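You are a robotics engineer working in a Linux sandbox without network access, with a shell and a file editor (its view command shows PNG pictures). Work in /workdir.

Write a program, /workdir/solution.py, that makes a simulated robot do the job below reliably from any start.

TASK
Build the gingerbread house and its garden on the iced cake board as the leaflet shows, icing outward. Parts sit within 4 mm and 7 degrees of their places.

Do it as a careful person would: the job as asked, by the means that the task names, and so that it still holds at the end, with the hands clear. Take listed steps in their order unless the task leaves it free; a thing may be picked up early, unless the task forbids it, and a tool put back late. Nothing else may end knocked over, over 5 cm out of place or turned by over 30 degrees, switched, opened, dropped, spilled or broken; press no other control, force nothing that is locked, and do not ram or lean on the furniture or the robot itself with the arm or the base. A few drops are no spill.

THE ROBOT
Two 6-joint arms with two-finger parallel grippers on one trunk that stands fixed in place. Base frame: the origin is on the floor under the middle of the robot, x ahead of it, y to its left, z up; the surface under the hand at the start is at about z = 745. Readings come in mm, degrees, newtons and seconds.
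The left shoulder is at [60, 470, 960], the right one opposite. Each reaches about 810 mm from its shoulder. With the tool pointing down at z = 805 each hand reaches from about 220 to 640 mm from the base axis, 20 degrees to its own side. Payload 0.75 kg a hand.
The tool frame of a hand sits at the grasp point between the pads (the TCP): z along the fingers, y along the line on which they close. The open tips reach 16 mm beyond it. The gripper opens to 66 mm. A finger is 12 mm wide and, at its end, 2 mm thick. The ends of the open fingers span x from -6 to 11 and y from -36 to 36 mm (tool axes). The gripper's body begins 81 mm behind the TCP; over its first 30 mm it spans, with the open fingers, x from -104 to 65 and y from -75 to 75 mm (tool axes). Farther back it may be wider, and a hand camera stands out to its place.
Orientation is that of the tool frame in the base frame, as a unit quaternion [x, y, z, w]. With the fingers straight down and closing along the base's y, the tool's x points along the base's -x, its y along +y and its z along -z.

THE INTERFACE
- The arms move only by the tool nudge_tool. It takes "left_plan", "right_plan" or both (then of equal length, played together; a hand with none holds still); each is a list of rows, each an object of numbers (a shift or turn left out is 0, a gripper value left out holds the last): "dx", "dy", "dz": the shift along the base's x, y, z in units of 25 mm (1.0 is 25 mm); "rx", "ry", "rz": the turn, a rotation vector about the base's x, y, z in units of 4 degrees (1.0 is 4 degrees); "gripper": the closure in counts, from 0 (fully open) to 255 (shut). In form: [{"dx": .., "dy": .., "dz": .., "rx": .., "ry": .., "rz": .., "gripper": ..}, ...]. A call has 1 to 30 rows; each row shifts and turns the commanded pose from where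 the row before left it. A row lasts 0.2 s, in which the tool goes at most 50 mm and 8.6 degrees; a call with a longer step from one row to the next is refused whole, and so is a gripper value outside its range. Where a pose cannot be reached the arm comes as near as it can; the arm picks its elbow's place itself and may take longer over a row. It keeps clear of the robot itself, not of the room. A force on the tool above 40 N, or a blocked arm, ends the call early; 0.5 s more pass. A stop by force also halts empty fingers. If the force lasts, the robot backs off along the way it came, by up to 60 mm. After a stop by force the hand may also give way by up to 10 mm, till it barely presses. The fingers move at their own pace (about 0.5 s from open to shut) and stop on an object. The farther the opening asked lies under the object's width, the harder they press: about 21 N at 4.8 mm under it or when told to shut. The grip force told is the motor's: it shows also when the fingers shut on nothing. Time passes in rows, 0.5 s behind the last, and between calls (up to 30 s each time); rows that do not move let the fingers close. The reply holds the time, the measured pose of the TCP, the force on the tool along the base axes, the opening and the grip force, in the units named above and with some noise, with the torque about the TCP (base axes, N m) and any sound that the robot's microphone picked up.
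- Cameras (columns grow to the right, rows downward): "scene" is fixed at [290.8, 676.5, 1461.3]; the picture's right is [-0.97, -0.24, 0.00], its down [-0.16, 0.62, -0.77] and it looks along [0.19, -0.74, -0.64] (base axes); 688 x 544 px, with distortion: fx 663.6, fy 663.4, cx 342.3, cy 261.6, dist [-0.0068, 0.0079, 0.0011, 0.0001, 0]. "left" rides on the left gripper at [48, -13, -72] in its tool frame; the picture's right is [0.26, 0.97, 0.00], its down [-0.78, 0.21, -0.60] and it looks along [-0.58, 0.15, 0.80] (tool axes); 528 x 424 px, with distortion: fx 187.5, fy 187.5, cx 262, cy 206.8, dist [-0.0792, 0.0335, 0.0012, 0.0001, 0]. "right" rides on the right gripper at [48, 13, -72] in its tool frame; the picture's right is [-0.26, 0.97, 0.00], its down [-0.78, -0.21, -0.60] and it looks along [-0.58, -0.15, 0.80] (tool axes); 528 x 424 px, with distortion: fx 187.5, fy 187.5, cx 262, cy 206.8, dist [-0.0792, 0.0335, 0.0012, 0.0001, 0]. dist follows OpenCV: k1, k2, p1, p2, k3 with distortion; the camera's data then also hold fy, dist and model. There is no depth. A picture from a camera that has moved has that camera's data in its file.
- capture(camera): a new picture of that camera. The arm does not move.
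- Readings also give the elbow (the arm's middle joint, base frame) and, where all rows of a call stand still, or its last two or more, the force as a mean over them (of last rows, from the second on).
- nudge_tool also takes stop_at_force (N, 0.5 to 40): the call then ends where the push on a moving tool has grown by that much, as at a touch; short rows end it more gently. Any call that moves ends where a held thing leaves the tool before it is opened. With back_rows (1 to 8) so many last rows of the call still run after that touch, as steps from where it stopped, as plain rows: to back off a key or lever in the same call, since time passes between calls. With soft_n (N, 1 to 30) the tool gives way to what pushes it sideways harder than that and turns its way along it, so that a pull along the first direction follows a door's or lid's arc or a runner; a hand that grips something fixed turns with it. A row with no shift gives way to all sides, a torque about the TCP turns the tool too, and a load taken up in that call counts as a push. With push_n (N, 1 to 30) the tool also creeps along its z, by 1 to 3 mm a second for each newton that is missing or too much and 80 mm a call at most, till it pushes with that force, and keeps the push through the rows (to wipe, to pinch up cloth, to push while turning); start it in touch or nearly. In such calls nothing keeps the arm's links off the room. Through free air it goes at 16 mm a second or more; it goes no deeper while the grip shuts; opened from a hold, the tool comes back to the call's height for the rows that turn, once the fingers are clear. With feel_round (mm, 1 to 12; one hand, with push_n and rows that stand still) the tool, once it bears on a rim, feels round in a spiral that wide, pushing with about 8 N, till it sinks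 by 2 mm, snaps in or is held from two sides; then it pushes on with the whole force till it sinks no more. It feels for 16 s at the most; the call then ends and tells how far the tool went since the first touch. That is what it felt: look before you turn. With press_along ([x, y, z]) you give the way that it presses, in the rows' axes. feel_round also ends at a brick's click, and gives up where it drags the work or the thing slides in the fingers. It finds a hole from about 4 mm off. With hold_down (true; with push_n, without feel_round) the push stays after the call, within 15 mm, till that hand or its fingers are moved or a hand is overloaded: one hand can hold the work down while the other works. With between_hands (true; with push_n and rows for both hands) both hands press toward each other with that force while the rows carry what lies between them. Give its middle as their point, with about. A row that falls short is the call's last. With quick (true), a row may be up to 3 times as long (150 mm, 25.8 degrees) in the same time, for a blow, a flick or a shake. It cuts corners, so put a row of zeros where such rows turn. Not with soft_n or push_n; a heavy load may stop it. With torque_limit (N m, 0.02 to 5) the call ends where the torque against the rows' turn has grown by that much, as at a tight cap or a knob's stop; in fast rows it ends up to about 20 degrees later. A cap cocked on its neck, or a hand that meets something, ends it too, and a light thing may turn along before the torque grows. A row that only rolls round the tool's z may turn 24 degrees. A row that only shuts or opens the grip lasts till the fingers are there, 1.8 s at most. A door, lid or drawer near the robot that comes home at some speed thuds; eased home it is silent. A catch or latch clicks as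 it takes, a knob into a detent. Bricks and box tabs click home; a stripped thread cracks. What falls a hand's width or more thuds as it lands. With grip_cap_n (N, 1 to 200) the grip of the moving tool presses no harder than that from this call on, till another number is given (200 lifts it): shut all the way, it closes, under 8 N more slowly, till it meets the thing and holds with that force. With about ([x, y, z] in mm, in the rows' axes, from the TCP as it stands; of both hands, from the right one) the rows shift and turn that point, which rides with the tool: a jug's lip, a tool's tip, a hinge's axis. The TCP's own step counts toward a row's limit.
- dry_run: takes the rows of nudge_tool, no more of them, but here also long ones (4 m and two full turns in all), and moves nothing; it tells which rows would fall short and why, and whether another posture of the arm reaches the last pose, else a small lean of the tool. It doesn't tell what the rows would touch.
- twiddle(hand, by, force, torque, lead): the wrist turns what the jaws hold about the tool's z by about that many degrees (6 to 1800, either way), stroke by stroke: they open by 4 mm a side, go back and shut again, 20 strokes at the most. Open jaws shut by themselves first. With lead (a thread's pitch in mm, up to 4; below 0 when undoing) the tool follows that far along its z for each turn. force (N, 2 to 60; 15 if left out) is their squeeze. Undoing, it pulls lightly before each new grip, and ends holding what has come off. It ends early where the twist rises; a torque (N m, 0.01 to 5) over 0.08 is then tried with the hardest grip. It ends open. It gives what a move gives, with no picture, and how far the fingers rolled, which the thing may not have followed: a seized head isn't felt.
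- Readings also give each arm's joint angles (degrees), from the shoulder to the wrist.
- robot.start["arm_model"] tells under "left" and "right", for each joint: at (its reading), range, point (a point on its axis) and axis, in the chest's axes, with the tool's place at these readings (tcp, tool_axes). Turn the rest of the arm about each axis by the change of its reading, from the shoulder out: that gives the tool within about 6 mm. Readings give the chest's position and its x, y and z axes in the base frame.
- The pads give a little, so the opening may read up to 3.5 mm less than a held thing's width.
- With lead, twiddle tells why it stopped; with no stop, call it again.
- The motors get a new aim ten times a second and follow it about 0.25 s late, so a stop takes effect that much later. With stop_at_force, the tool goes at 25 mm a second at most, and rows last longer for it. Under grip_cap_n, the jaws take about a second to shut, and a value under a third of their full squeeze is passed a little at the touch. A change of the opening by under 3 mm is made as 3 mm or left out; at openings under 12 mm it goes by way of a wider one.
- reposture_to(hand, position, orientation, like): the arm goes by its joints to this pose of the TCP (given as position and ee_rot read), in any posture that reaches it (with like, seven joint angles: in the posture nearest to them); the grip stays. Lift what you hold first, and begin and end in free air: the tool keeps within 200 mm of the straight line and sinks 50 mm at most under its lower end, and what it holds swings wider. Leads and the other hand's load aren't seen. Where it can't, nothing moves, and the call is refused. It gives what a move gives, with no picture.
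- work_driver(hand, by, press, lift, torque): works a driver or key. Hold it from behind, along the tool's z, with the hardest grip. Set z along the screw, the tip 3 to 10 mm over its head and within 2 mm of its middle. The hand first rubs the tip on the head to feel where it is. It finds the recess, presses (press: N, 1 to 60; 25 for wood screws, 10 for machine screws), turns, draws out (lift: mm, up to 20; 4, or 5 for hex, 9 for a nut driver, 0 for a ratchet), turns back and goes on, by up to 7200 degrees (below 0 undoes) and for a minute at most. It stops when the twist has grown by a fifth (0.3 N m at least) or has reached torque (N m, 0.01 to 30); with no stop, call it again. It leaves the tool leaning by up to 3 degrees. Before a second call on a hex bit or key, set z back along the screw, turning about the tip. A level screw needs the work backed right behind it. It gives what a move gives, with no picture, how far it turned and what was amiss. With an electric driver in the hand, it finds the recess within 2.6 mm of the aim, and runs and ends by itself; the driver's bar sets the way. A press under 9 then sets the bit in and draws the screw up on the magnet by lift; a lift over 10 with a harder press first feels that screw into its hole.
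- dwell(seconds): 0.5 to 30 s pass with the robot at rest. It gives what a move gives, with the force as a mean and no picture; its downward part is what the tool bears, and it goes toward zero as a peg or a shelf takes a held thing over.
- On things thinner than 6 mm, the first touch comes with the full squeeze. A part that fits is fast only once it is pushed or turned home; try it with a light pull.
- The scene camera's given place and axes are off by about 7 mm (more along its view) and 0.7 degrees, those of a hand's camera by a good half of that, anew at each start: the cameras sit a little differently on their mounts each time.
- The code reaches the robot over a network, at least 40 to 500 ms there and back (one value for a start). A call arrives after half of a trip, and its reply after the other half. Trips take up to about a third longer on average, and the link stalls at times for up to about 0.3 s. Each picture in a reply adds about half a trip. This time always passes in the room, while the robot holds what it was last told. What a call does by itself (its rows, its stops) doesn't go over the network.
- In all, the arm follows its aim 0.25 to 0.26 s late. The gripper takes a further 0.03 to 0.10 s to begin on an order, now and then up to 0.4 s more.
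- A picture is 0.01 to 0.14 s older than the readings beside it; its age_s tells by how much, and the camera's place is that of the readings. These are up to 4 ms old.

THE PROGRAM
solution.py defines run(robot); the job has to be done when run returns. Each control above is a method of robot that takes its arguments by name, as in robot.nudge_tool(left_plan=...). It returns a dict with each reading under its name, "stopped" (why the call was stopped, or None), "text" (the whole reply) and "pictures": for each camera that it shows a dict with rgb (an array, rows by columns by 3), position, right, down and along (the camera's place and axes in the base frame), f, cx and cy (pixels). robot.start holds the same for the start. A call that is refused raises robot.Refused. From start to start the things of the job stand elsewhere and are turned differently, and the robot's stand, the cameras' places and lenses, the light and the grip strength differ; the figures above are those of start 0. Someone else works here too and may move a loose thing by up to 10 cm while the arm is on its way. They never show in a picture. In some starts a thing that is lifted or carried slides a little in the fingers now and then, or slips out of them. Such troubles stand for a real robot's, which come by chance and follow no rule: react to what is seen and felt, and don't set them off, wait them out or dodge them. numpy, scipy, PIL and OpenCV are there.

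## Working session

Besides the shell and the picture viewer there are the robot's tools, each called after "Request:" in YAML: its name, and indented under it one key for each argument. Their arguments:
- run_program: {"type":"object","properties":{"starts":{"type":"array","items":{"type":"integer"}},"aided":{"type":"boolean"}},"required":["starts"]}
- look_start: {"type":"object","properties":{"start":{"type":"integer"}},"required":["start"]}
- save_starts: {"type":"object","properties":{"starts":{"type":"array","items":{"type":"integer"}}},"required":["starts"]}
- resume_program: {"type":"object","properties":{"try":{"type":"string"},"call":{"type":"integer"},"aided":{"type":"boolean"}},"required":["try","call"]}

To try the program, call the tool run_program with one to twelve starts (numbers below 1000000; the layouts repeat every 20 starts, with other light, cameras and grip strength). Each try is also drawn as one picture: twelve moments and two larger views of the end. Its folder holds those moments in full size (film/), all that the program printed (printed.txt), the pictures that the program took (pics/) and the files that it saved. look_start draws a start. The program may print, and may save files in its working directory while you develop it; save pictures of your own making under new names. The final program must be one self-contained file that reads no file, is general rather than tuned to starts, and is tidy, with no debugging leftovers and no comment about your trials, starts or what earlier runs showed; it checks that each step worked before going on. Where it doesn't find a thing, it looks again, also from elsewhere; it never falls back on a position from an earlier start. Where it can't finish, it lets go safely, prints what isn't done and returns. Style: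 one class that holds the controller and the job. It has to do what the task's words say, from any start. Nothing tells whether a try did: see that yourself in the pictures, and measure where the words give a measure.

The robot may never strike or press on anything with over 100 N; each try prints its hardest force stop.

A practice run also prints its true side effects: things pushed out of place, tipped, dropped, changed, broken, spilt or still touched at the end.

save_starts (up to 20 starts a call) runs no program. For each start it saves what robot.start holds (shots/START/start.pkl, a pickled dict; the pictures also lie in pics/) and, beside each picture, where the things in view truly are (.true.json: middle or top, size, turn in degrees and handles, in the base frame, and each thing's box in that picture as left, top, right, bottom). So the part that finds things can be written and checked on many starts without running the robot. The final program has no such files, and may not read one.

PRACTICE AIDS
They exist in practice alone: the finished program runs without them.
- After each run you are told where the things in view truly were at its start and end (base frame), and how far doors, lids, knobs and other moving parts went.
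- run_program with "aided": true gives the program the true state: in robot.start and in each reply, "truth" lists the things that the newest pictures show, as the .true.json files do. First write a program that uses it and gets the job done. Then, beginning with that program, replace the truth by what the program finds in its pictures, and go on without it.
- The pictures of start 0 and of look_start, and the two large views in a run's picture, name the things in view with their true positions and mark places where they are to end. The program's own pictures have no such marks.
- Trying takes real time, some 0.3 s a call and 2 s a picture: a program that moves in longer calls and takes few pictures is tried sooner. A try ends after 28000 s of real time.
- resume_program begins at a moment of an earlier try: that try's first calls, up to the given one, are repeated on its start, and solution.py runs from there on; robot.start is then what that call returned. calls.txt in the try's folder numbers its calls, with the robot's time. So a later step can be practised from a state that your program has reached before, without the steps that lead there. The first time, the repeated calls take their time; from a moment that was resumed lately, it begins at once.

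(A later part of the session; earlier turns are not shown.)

```bash
cd /workdir && grep -v "retire\|travel\|glide\|inch\|gap " runs/022_start100/log.txt | awk '$1<600 || $1>1660' | grep -v " V[0-9]" | cut -c1-140 | sed 's/  */ /g' | grep -v overlook | head -50; python vw.py 022_start100 3 2>&1 | tail -3
```

```text
 0.0 DRILL kind 0
 148.6 SETBACK0 lollipop and lollipop not found
 148.6 PRINT Setback: lollipop and lollipop not found.
 288.2 SETBACK1 lollipop and lollipop not found
 288.2 PRINT Setback: lollipop and lollipop not found.
 424.8 SETBACK2 lollipop and lollipop not found
 424.8 PRINT Setback: lollipop and lollipop not found.
 562.2 SETBACK3 lollipop not found
 562.2 PRINT Setback: lollipop not found.
1670.8 FOLLOW 44/55 moved 0.2 0.7deg
1670.8 SIGHT h 1.0 top 1.1 (1.2 -1.0) ang 0.8 doubt 0.5 ERR [-0.2 -1. 0.7]
1679.7 FOLLOW 52/71 moved 0.7 0.4deg
1679.7 SIGHT h 0.2 top 0.4 (1.4 -1.1) ang 0.9 doubt 0.6 ERR [-0.2 -0.8 -0.1]
1679.7 #1028 plan lollipop [ 40. -48. 41.]
1679.7 (plan took 6.1s cpu)
1679.7 PLAN l@[-0. -0. 0.] tilt 38 depth 16 l@[-0. -0. 0.] tilt 29 depth 16 cost 4.1 stopover at [342.8 84.1 756. ]
1679.7 #1028 pick lollipop left
1695.8 SETBACK5 the lollipop is not where it was
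1695.8 PRINT Setback: the lollipop is not where it was.
1839.2 SETBACK6 lollipop not found
1839.2 PRINT Setback: lollipop not found.
1966.1 #1119 plan lollipop [ 40. -48. 41.]
1966.1 (plan took 8.4s cpu)
1966.1 #1119 plan lollipop [ 40. -48. 41.]
1966.1 (plan took 6.9s cpu)
1966.1 SETBACK7 no grasp brings the lollipop to its place
1966.1 PRINT Setback: no grasp brings the lollipop to its place.
1966.1 #1119 plan lollipop [ 40. -48. 41.]
1966.1 (plan took 6.6s cpu)
1966.1 #1119 plan lollipop [ 40. -48. 41.]
1966.1 (plan took 7.6s cpu)
1966.1 SETBACK8 no grasp brings the lollipop to its place
1966.1 PRINT Setback: no grasp brings the lollipop to its place.
1966.1 #1119 plan lollipop [ 40. -48. 41.]
1966.1 (plan took 7.1s cpu)
1966.1 #1119 plan lollipop [ 40. -48. 41.]
1966.1 (plan took 9.9s cpu)
1966.1 SETBACK9 no grasp brings the lollipop to its place
1966.1 PRINT Setback: no grasp brings the lollipop to its place.
1966.1 #1119 plan lollipop [ 40. -48. 41.]
1966.1 (plan took 8.2s cpu)
1966.1 #1119 plan lollipop [ 40. -48. 41.]
1966.1 (plan took 8.5s cpu)
1966.1 SETBACK10 no grasp brings the lollipop to its place
1966.1 PRINT Setback: no grasp brings the lollipop to its place.
1966.1 #1119 plan lollipop [ 40. -48. 41.]
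1966.1 (plan took 7.9s cpu)
1966.1 #1119 plan lollipop [ 40. -48. 41.]
1966.1 (plan took 8.7s cpu)
1966.1 SETBACK11 no grasp brings the lollipop to its place
```

```bash
cd /workdir && wc -l src/*.py
```

```text
   136 src/a_geom.py
   246 src/b_shapes.py
   147 src/bb_parts.py
    53 src/bc_robot.py
    57 src/c_vision.py
   137 src/cc_belief.py
   241 src/d_fit.py
    94 src/e_find.py
   309 src/f_plan.py
   105 src/fb_route.py
   500 src/g_robot.py
   602 src/h_job.py
  2627 total
```

```bash
cd /workdir && cat src/g_robot.py
```

```text
# ---------------------------------------------------------------- the controller and the job

class Setback(Exception):
    """A step did not work out; the job goes on from what is then seen and held."""


def read_angles(hand, reply):
    """An arm's joint angles, refined by the finer readings of its tool's and its elbow's places."""
    q = np.delete(reply[hand + "_joint angles"], 2) * JOINT_SIGN[hand] * DEG
    T, points, axes = chain(hand, q)
    fine = 0.04 * DEG
    J = np.r_[np.cross(axes, T[:3, 3] - points).T / 0.05, np.cross(axes, points[2] - points).T * [1, 1, 0, 0, 0, 0] / 0.1,
              axes.T / fine, np.eye(6) / fine]
    turn = rotvec(Rotation.from_quat(reply[hand + "_ee_rot"]).as_matrix() @ T[:3, :3].T)
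    miss = np.r_[(reply[hand + "_position"] - T[:3, 3]) / 0.05, (reply[hand + "_elbow"] - points[2]) / 0.1, turn / fine, np.zeros(6)]
    return q + np.linalg.lstsq(J, miss, rcond=None)[0]


PATIENCE = 14  # how many tries in a row may bring no part into its place
SCATTER = np.mgrid[-6:6.1:0.6, -6:6.1:0.6].reshape(2, -1).T  # where a place may truly be, from where it is seen
STEM_DRIFT = 0.9  # how far a lollipop's tip comes down ahead of where it is seen, in the way that the fingers point
STIFFNESS = 1000.0 * np.array([43, 265, 227, 25, 37, 10])  # of the joints, in N mm per radian
AIM_NOISE = six(0.5, 0.17)
BAND_DOUBT = DEG * np.array([0.03, 0.1, 0.12, 0.1, 0.12, 0.08, 0.02, 0.07, 0.06, 0.05, 0.06, 0.05])


def friction_band(arm, q):
    """By how much the joints stand beyond their aims: in the middle, and how far friction keeps them off it."""
    load = levers(arm.hand, q)
    middle = np.array([0, -0.15, 0.26, 0, 0.07, 0]) + load * [0, 1.67, 0, 2.3, 3, 0]
    half = np.array([0.17, 0.36, 0.38, 0.25, 0.25, 0.22]) + np.abs(load) * [0, 0.85, 0, 0, 0, 0]
    return middle * DEG + arm.band[:6], np.maximum(half * DEG + arm.band[6:], 0.03 * DEG)


def tool_jacobian(hand, q):
    """How the tool is nudged by each joint."""
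    T, points, axes = chain(hand, q)
    return adjoint(inv(T)) @ np.c_[np.cross(points, axes), axes].T


def yielding(arm, point, force):
    """By how much the joints give way as the hand presses on a point with a force."""
    _, points, axes = chain(arm.hand, arm.q)
    return np.cross(axes, point - points) @ force / STIFFNESS


def joint_scatter(arm):
    """The covariance of the motors' aims."""
    A = np.linalg.inv(tool_jacobian(arm.hand, arm.q)) * AIM_NOISE
    return A @ A.T + np.eye(6) * (0.03 * DEG) ** 2


def learn_band(arm, miss, sense):
    """Corrects the friction band by what the joints that slid in that sense missed; what was learnt elsewhere fades."""
    keep, arm.band_at = np.exp(-np.linalg.norm(arm.q - arm.band_at) / (30 * DEG)), arm.q
    arm.band, P = arm.band * keep, arm.band_P * keep ** 2 + np.diag(BAND_DOUBT ** 2) * (1.01 - keep ** 2)
    slid = sense != 0
    H = np.c_[np.eye(6), -np.diag(sense)][slid]
    gain = P @ H.T @ np.linalg.inv(H @ P @ H.T + joint_scatter(arm)[slid][:, slid])
    arm.band, arm.band_P = arm.band + gain @ np.clip(miss[slid], -0.6 * DEG, 0.6 * DEG), P - gain @ H @ P


def gauge(tool, points, way=Z):
    """Turns a nudge of the tool into the errors that count: those of points that ride with it, less so along way."""
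    across = (np.eye(3) - 0.65 * np.outer(way, way)) @ tool[:3, :3] / np.sqrt(len(points))
    return np.vstack([across @ adjoint(pose(-p))[:3] for p in points] + [np.eye(6)[3:] * 22])


def fine_step(arm, T, W):
    """The joint steps toward pose T, of only those joints that do more good than their scatter does harm."""
    A, error, scatter = W @ tool_jacobian(arm.hand, arm.q), W @ offset(world(arm.tool), T), joint_scatter(arm)
    steps = []
    for used in list(itertools.product((0, 1), repeat=6))[1:]:
        B = A * used
        step = np.linalg.solve(B.T @ B + np.eye(6) * 25, B.T @ error)
        steps.append((np.sum(np.square(error - B @ step)) + np.trace(B @ scatter @ B.T), step))
    return min(steps, key=lambda pair: pair[0])[1]


class Builder:
    def __init__(self, robot):
        self.robot, self.rng, self.belief = robot, np.random.default_rng(0), new_belief()
        self.arms, self.bodies, self.orders, self.studies, self.reply, self.due = {}, [], {}, {}, robot.start, None
        self.front, self.homes, self.board_goal, self.board_moves, self.prepared, self.inspected = 300, [], None, 3, False, False
        self.overseer = new_frame(self.belief, camera_pose(robot.start["pictures"]["scene"]), six([6, 6, 12], 0.6))
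        for hand in HANDS:
            view, q = make_view(robot.start["pictures"][hand]), read_angles(hand, robot.start)
            mount = inv(forward(hand, q)) @ view.T
            arm = self.arms[hand] = new_arm(self.belief, hand, q, mount)
            vars(arm).update(given_mount=mount, lens=view, gap=robot.start[hand + "_finger_gap"], held=None, grasp=None, taken=None,
                             tries=0, exit=None, aim=None, band=np.zeros(12), band_P=np.diag(BAND_DOUBT ** 2), band_at=q)
            view.frame = arm.camera
            fingers = [new_frame(self.belief, pose(Y * side * arm.gap / 2), six(0, 0), arm.tool, form=FINGERS[side], colour="finger")
                       for side in (-1, 1)]
            fit(self.belief, [view], fingers, list, blurs=(9, 6, 4, 2.5, 1.5))
        self.board = self.add_body("board", BOARD, "icing")
        self.add_body("leaflet", LEAFLET, "white")
        for name, (form, contents) in HOLDERS.items():
            base = self.add_body(name, form, "wood")
            for part, T in contents:
                self.add_body(part, KINDS[part].form, KINDS[part].colour, base, T)
        for name, places in STEPS:
            for _ in places[len(self.parts(name)):]:
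                self.add_body(name, KINDS[name].form, KINDS[name].colour)

    def add_body(self, name, form, colour, parent=None, T=np.eye(4)):
        sigma = six([2, 0.6, 0.3], [1.5, 0.2, 0.4]) if form.slabs else six([0.5, 0.4, 1.5], [0.3, 0.5, 0])
        self.bodies.append(new_frame(self.belief, T, sigma, parent, name=name, form=form, colour=colour, kind=KINDS.get(name),
                                     known=False, last=None, haunts=[], ghosts=[], misses=0, place=None, seat=None, turn=None, stopovers=0,
                                     stuck=False))
        return self.bodies[-1]

    def parts(self, name):
        return [body for body in self.bodies if body.name == name]

    # ---- moving

    def other(self, arm):
        return self.arms[HANDS[arm.hand == "left"]]

    def command(self, arm, control, **arguments):
        """Calls a control that moves the arm, and notes the readings; tells whether it was accepted."""
        try:
            self.reply = control(**arguments)
        except self.robot.Refused:
            return False
        for hand, each in self.arms.items():
            set_angles(self.belief, each, read_angles(hand, self.reply))
            each.gap = self.reply[hand + "_finger_gap"]
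        if self.reply["stopped"]:
            arm.aim = None
            raise Setback(f"the {arm.hand} arm was stopped: {self.reply['stopped']}")
        return True

    def take_aim(self, arm, aim):
        """Gives the motors a new aim near the present posture: by the joints, or by a row where that is refused."""
        T = forward(arm.hand, aim)
        if not self.command(arm, self.robot.reposture_to, hand=arm.hand, position=T[:3, 3].tolist(),
                            orientation=Rotation.from_matrix(T[:3, :3]).as_quat().tolist(), like=list(self.reply[arm.hand + "_joint angles"])):
            self.send(arm, [aim, aim])
        arm.aim = aim

    def rest(self, arm):
        """Aims the motors so that the arm neither creeps nor presses."""
        aim = arm.q - friction_band(arm, arm.q)[0]
        if arm.aim is None or np.abs(aim - arm.aim).max() > 0.45 * DEG:
            self.take_aim(arm, aim)

    def send(self, arm, aims, gap=None, **more):
        """Plays joint aims as rows, one or more for each."""
        rows, T = [], forward(arm.hand, arm.q if arm.aim is None else arm.aim)
        for aim in aims:
            goal = forward(arm.hand, aim)
            step = np.r_[(goal[:3, 3] - T[:3, 3]) / 25, rotvec(goal[:3, :3] @ T[:3, :3].T) / (4 * DEG)]
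            count = int(max(np.linalg.norm(step[:3]), np.linalg.norm(step[3:])) / 1.95) + 1
            rows += [dict(zip(("dx", "dy", "dz", "rx", "ry", "rz"), (step / count).tolist())) for _ in range(count)]
            T = goal
        if gap is not None:
            rows[0]["gripper"] = int(np.clip(round((65.9 - gap) / 0.2555), 0, 255)) if gap > 0 else 255
        arm.aim = aims[-1]
        for first in range(0, len(rows), 30):
            if not self.command(arm, self.robot.nudge_tool, **{arm.hand + "_plan": rows[first:first + 30]}, **more):
                arm.aim = None
                raise Setback(f"the {arm.hand} arm refused to move")

    def set_gap(self, arm, gap, force=GRIP):
        """Opens or shuts the fingers while the arm stands still."""
        self.rest(arm)
        self.send(arm, [arm.aim] * (3 if gap else 7), gap, grip_cap_n=force)

    def inch(self, arm, T, W=None, free=True, give=0):
        """One small step toward tool pose T, aiming ahead by what friction holds back and by what the joints are to give.
        In free air it learns how much the friction is, and stops at anything in the way."""
        start, step = arm.q, fine_step(arm, T, gauge(T, [PINCH], np.zeros(3)) if W is None else W)
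        if leeway(start + step).min() < -7 * DEG:
            raise Setback(f"the {arm.hand} arm does not reach")
        sense = np.sign(step) * (np.abs(step) > 0.025 * DEG)
        goal, (middle, half) = start + step * np.abs(sense), friction_band(arm, start)
        self.take_aim(arm, goal - middle + half * sense + give)
        before, wanted, now = (forward(arm.hand, q)[:3, 3] for q in (start, goal, arm.q))
        if free and (wanted - now) @ unit(wanted - before) > 10:
            self.rest(arm)
            raise Setback(f"something is in the way of the {arm.hand} hand")
        learn_band(arm, arm.q - goal, sense * (np.abs(step) > 0.05 * DEG) * free)

    def glide(self, arm, T, pace=10.0, W=None, free=True):
        """Moves the tool straight to pose T in steps of about pace mm, the first one shorter."""
        start = world(arm.tool)
        shift, turn = apart(start, T)
        count = int((shift + 110 * turn) / pace + 1.5)
        for k in range(1, count + 1):
            self.inch(arm, between(start, T, (k - 0.6) / (count - 0.6)), W, free)

    def settle(self, arm, T, W, within, free=True):
        """Brings the tool to pose T, correcting till the gauge shows no more than that."""
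        for attempt in range(7):
            if np.linalg.norm(W @ offset(world(arm.tool), T)) < within * (1 + attempt / 12):
                break
            self.glide(arm, T, W=W, free=free)

    def travel(self, arm, goal, gap=None, make_way=True):
        """Takes the arm to joint readings by a free route; the other one makes way if it has to and may."""
        other = self.other(arm)
        if make_way and slack(carried_solids(arm, goal), crowd(carried_solids(other, other.q), -np.inf), 35) < 35:
            self.retire(other)
        self.rest(arm)
        if gap is not None and gap > arm.gap + 1:
            self.set_gap(arm, gap)
        route = find_route(arm, goal, self.obstacles(arm), self.rng)
        if route is None and make_way:
            self.retire(other)
        for keep in (16, 9, 4):
            route = route or find_route(arm, goal, self.obstacles(arm), self.rng, keep)
        if route is None:
            raise Setback(f"no free way for the {arm.hand} arm")
        aims = []
        for a, b in zip([arm.q] + route, route):
            shift, turn = apart(forward(arm.hand, a), forward(arm.hand, b))
            count = int(max(shift / 32, max(turn, np.abs(b - a).max()) / (6 * DEG))) + 2
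            share = np.arange(count + 1) / count
            for q in a + np.outer(share - 0.6 * np.sin(2 * np.pi * share) / (2 * np.pi), b - a):
                middle, half = friction_band(arm, q)
                aims.append(q - middle + half * np.clip((b - a) / (0.2 * DEG), -1, 1))
        self.send(arm, aims + aims[-1:] * 2 + [goal - middle], gap)

    def retire(self, arm):
        """Draws an arm back to its own side."""
        home = DEG * np.array([30 if arm.hand == "left" else -30, -24, 112, 0, 80, np.clip(arm.q[5] / DEG, -120, 120)])
        if np.abs(arm.q - home)[:5].max() > 5 * DEG:
            self.travel(arm, home, make_way=False)

    # ---- seeing

    def solids(self, without=()):
        return [solid(body.form, world(body), body.colour, body) for body in self.bodies
                if body.known and not any(body is left_out for left_out in without)]

    def scene(self):
        loose = self.solids([arm.held for arm in self.arms.values()])
        return loose + [part for arm in self.arms.values() for part in carried_solids(arm, arm.q)]

    def obstacles(self, arm):
        other = self.other(arm)
        return crowd(self.solids([arm.held, other.held]) + carried_solids(other, other.q) + self.unknown() + BOUNDS)

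    def picture(self, arm=None):
        """A view from an arm's camera, or else from the scene camera."""
        camera = arm.hand if arm else "scene"
        view = make_view(self.robot.capture(camera=camera)["pictures"][camera])
        if arm:
            set_angles(self.belief, arm, inverse(arm.hand, view.T @ inv(arm.given_mount)))
        else:
            loosen(self.belief, self.overseer, six(0.3, 0.02))
        view.frame = arm.camera if arm else self.overseer
        view.T = world(view.frame)
        return view

    def freedom(self, body):
        """The nudges by which a thing may have shifted unseen: in the fingers, on what bears it, or not at all in its place."""
        upright = np.abs(world(body)[2, :3]) > 0.9
        if self.holder(body):
            return (adjoint(inv(body.T) @ pose(PINCH)) * six([10, 0.3, 10], [1, 6, 1])).T
        return six(np.where(upright, 0.5, 6), np.where(upright, 4, 0.3)) * (body.place is None)

    def examine(self, view, bodies):
        """Fits bodies to a view. One whose outline is not found is sought farther round; failing that, it keeps its pose.
        Tells for each whether it was found, or None if it is out of sight."""
        verdicts, bodies, astray = {}, list(bodies), None
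        for body in bodies:
            loosen(self.belief, body, self.freedom(body) * 0.04 * (body.parent is None))
        while bodies:
            kept = snapshot(self.belief)
            wide = [id(body) in (astray or ()) for body in bodies]
            for body in itertools.compress(bodies, wide):
                loosen(self.belief, body, self.freedom(body))
            groups, spare = careful_fit(self.belief, [view], bodies, self.scene), []
            for body, widely in zip(bodies, wide):
                good, sought = body.sighting = support(groups, body)
                spare.append(good / sought - (0.65 if widely else 0.5) if sought >= 10 else -1 * widely)
                verdicts[id(body)] = None if sought < 10 and not widely else bool(spare[-1] >= 0)
            if min(spare) >= 0:
                break
            restore(self.belief, kept)
            if astray is None:
                astray = [id(body) for body, left in zip(bodies, spare) if left < 0 and self.freedom(body).any()]
                if astray:
                    continue
            del bodies[int(np.argmin(spare))]
        view.T = world(view.frame)
        return list(verdicts.values())

    def slips(self, part):
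        """The poses that a part in hand may have taken, each with its share of the part's freedom, its handicap,
        and the share of votes for a likelier pose that makes it needless to try."""
        arm, slips = self.holder(part), [(part.T, 0, 0, 1), (part.T, 0.15, 0.04, 0.8), (part.T, 0.4, 0.13, 0.8), (part.T, 1, 0.13, 0.8)]
        if arm:
            down = unit(world(arm.tool)[2, :3] * [-1, 0, -1])
            slips += [(arm.taken, 0.15, 0.06, 0.9)] * bool(np.abs(offset(part.T, arm.taken) / six(2.5, 3)).max() > 1)
            slips += [(shifted(part.T, down * slide), 0.3, 0.13, 0.8) for slide in (5, 10, 16, 23) if slide < part.form.radius / 2.5]
            slips += [(pose(PINCH, rot(Y * side * turn * DEG)) @ shifted(part.T, down * slide - PINCH), 0.5, 0.16, 0.65)
                      for turn in (15, 30, 45, 62) for side in (-1, 1) for slide in (0, 14)[:1 + bool(part.form.slabs)] if part.form.radius > 25]
        return slips

    def follow(self, views, part):
        """Fits a part that is being handled to several views at once. As it may have slid or turned, it is also sought farther
        round, and taken to be there if that fits clearly better. Tells whether it was found, or None if too little of it shows."""
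        kept, arm, trials = snapshot(self.belief), self.holder(part), []
        wide = self.freedom(part) if arm else six(4, 4)
        for T, share, handicap, enough in self.slips(part):
            if not trials or best.good < enough * best.cast or best.stem is False:
                restore(self.belief, kept)
                part.T = T
                loosen(self.belief, part, wide * share)
                groups = (careful_fit if share > 0.35 else fit)(self.belief, views, [part], self.scene)
                (good, cast), stem = votes(groups, arm and arm.camera), stem_verdict(groups) if part.form is LOLLIPOP else True
                merit = (good + 6) / (cast + 20) - handicap + 0.1 * bool(stem and good > 0.68 * cast and trials and trials[0].stem is False)
                trials.append(Record(merit=merit, good=good, cast=cast, stem=stem, belief=snapshot(self.belief)))
                best = max(trials, key=lambda trial: trial.merit)
        if best.good <= max(0.5 * best.cast, 2.5):
            restore(self.belief, kept)
            return None if best.cast < 10 else False
        restore(self.belief, best.belief)
        return self.follow_stripes(views, part) if part.form is STICK else best.stem

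    def follow_stripes(self, views, stick):
        """Corrects the stick along its axis if the edge of a stripe was taken for its end; None if no view shows its ends."""
        for view in views:
            view.T = world(view.frame)
        shifts = [shift for view in views if (shift := stripe_shift(view, world(stick), self.scene())) is not None]
        if shifts and abs(np.mean(shifts)) > 2.5:
            stick.T = stick.T @ pose(Z * np.mean(shifts))
            loosen(self.belief, stick, six([0, 0, 1.5], 0))
            fit(self.belief, views, [stick], self.scene, (3, 2.5))
        return bool(shifts) or None

    def look(self, arm, bodies):
        return self.examine(self.picture(arm), bodies)

    def watch(self, arm, bodies, other, points, keep_off=(), good=0.6, anew=False):
        """Takes an arm to where its camera tells best how the first body's points lie against another frame; keeps it off some solids."""
        def left_at(q):
            kept, before = snapshot(self.belief), arm.q
            set_angles(self.belief, arm, q)
            loosen(self.belief, part, self.freedom(part) * 0.25 * bool(self.holder(part)))
            left = foreseen_doubt(self.belief, arm.lens, bodies, self.scene(), part, other, points)
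            arm.q = before
            restore(self.belief, kept)
            return left

        part, things = bodies[0], crowd(self.obstacles(arm).solids + list(keep_off))
        target = apply(world(part), np.mean(points, 0))
        choices = [(left_at(arm.q) / good + 10 * anew, arm.q)] if slack(carried_solids(arm, arm.q), things, 20) >= 20 else []
        if not choices or choices[0][0] > 1:
            sides = [unit(world(arm.camera)[:3, 3] - target) * anew]
            places = viewpoints(arm, target, self.rng, max(130, 80 + part.form.radius * bool(part.kind)))
            for q, cost, side in places:
                if max(sides @ side) < 0.95 and slack(carried_solids(arm, q), things, 28) >= 28:
                    choices.append((left_at(q) / good + 0.05 * cost, q))
                    sides.append(side)
                if len(choices) > 18:
                    break
        if not choices:
            raise Setback(f"no place for the {arm.hand} camera")
        q = min(choices, key=lambda choice: choice[0])[1]
        if q is not arm.q:
            self.travel(arm, q, make_way=False)

    def overlook(self, points, weight):
        """A view from where a hand's camera has the most of some weighted points in sight, and how well it shows each."""
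        best, most = None, -np.inf
        for arm in [arm for arm in self.arms.values() if not arm.held] or self.arms.values():
            things = crowd(self.solids([arm.held]) + self.unknown() + BOUNDS)
            for target in self.rng.choice(points, 4, p=weight / weight.sum()):
                free = ((q, cost) for q, cost, _ in viewpoints(arm, target, self.rng, 170, 420, 500)
                        if slack(carried_solids(arm, q), things, 28) >= 28)
                for q, cost in itertools.islice(free, 0, 24, 3):
                    arm.lens.T = forward(arm.hand, true_angles(arm, q)) @ arm.camera.T
                    seen = clearness(arm.lens, carried_solids(arm, q) + self.solids([arm.held]), points)
                    merit = seen @ weight / weight.sum() - 0.02 * cost
                    if merit > most:
                        best, most = (arm, q, seen), merit
        if best is None:
            raise Setback("no place to look from")
        arm, q, seen = best
        self.travel(arm, q)
        return self.picture(arm), seen

    def unknown(self):
        """The room that missing boards and racks may take up with what they bear."""
        lost = [body for body in self.bodies if not body.known and not body.kind]
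        if any(body.last is None for body in lost):
            return UNKNOWN
        return [solid(member.form, world(member)) for body in lost for member in self.family(body)]

    # ---- finding

    def family(self, body):
        return [body] + [other for other in self.bodies if other.parent is body]

    def lose(self, body):
        """Notes that a thing, with all that it bears, is not where it was believed to be."""
        if self.holder(body):
            self.holder(body).held = None
        else:
            body.haunts = [(body.parent, body.T)]
        hang(self.belief, body, None)
        body.last, body.place = world(body)[:3, 3], None
        for member in self.family(body):
            member.known = False

    def level(self, places):
        """The height of what bears things at some places."""
        z = np.full(len(places), TABLE)
        for s in self.solids():
            if s.form is BOARD or s.form is CANDY_BOARD:
                p, top = apply(inv(s.T), lifted(places[:, :2], 0)), s.form.slabs[0].box[1]
                z[np.all(np.abs(p[:, :2]) < top[:2], 1)] = s.T[2, 3] + top[2]
        return z

    def try_pose(self, view, body, parent, T):
        """Fits a missing thing to a view from pose T on, which changes the belief.
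        Tells how many points of its outline were found and were looked for, and what share of it is in sight."""
        upright, members = np.abs(T[2, :3]) > 0.9, self.family(body)
        set_frame(self.belief, body, T, six(2.5, 2.5) if parent else six(np.where(upright, 1.2, 40), np.where(upright, 20, 0.3)), parent)
        groups = fit(self.belief, [view], members, self.scene, (8, 5, 4, 2.5))
        good, sought = support(groups)
        if body.form is LOLLIPOP:
            good = min(good, int(sought * stem_share(groups, 12)[0] * 1.3))
        points = self.rng.choice(np.concatenate([apply(world(member), member.form.balls[:, :3]) for member in members]), 100)
        others = [s for s in self.scene() if not any(s.body is member for member in members)]
        return good, sought, np.mean(in_sight(view, others, points))

    def candidates(self, view, body, reach):
        """The poses on the table, within reach of its last place, in which a missing thing has the right colours in a view."""
        known = explained(view, self.scene() + [solid(NEAR_BEADS, world(self.board), "pink")] * self.board.known)
        area = np.array(PART_AREA if body.kind else LEAFLET_AREA if body.form is LEAFLET else HOLDER_AREA)
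        if body.last is not None:
            area[:, :2] = np.clip(body.last[:2] + np.array([[-reach], [reach]]), *PART_AREA[:, :2])
        found = []
        for rest in lying_poses(body.form):
            probe = make_probe([solid(member.form, rest if member is body else rest @ member.T) for member in self.family(body)], self.rng)
            ring = ring_round(body.form, rest, self.rng) if body.kind else None
            found += [(score, flat(*place, self.level(place[None])[0]) @ rest)
                      for place, score in spot(view, probe, ring, known, self.level, area, self.rng)]
        found = sorted((pair for pair in found if all(apart(pair[1], T)[0] > 40 for T in body.ghosts)), key=lambda pair: -pair[0])
        return [T for score, T in found[:8 if body.form is LEAFLET else 4] if score > max(0.12, found[0][0] / 2)]

    def seek(self, view, body, enough, reach):
        """Looks for a missing thing in a view, of whose outline enough has to be found; else gives places where it may be."""
        trials, leads, best, most = body.haunts + [(None, T) for T in self.candidates(view, body, reach)], [], None, 0
        for member in self.family(body):
            member.known = True
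        for parent, T in trials:
            for turn in (0, np.pi) if body.name in HOLDERS else (0,):
                kept = snapshot(self.belief)
                good, sought, shown = self.try_pose(view, body, parent, T @ flat(0, 0, turn, 0))
                if good >= max(enough * sought, 9 if body.kind else 60) and shown > 0.6 and 2 * good - sought > most:
                    best, most = snapshot(self.belief), 2 * good - sought
                promising = good >= max(0.5 * sought, 5 if body.kind else 30)
                leads += [world(body)[:3, 3]] * promising
                restore(self.belief, kept)
                if not promising:
                    break
        if best:
            restore(self.belief, best)
        for member in self.family(body):
            member.known = best is not None
        view.T = world(view.frame)
        return [] if best else leads

    def hunt(self, bodies):
        """Looks for missing things, by turns from the scene camera and from ever new places of the hands."""
        def near(places, reach):
            return np.any([np.linalg.norm((points - place)[:, :2], axis=1) < reach for place in places] or [False], 0)

        points = lifted(np.mgrid[250:780:35, -600:440:35].reshape(2, -1).T, TABLE + 15)
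        unseen, leads = 1.0 + 20 * near([body.last for body in bodies if body.last is not None], 130) + 0 * points[:, 0], []
        for look in range(24):
            if all(body.known for body in bodies):
                return
            if look == 1:
                for arm in self.arms.values():
                    self.retire(arm)
            if look and look % 2 == 0:
                view, seen = self.overlook(points, unseen * (1 + 25 * near(leads, 40 if bodies[0].kind else 110)))
                unseen *= 1 - 0.85 * seen
            else:
                view = self.picture()
            self.examine(view, [s.body for s in self.solids() if not self.holder(s.body)])
            for body in bodies:
                if not body.known:
                    body.ghosts = body.ghosts if look < 14 else []
                    leads += self.seek(view, body, (0.9 if body.form is LEAFLET else 0.78) - 0.007 * look, 125 + 2 * look ** 2)
        raise Setback(" and ".join(body.name for body in bodies if not body.known) + " not found")

    def find_missing(self):
        """Finds the big things first, and the red gumdrop last, when no lollipop can be taken for it."""
        lost = [body for body in self.bodies if not body.known and body.parent is None]
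        for rank in range(3):
            self.hunt([body for body in lost if bool(body.kind) + (body.name == "red gumdrop") == rank])
```

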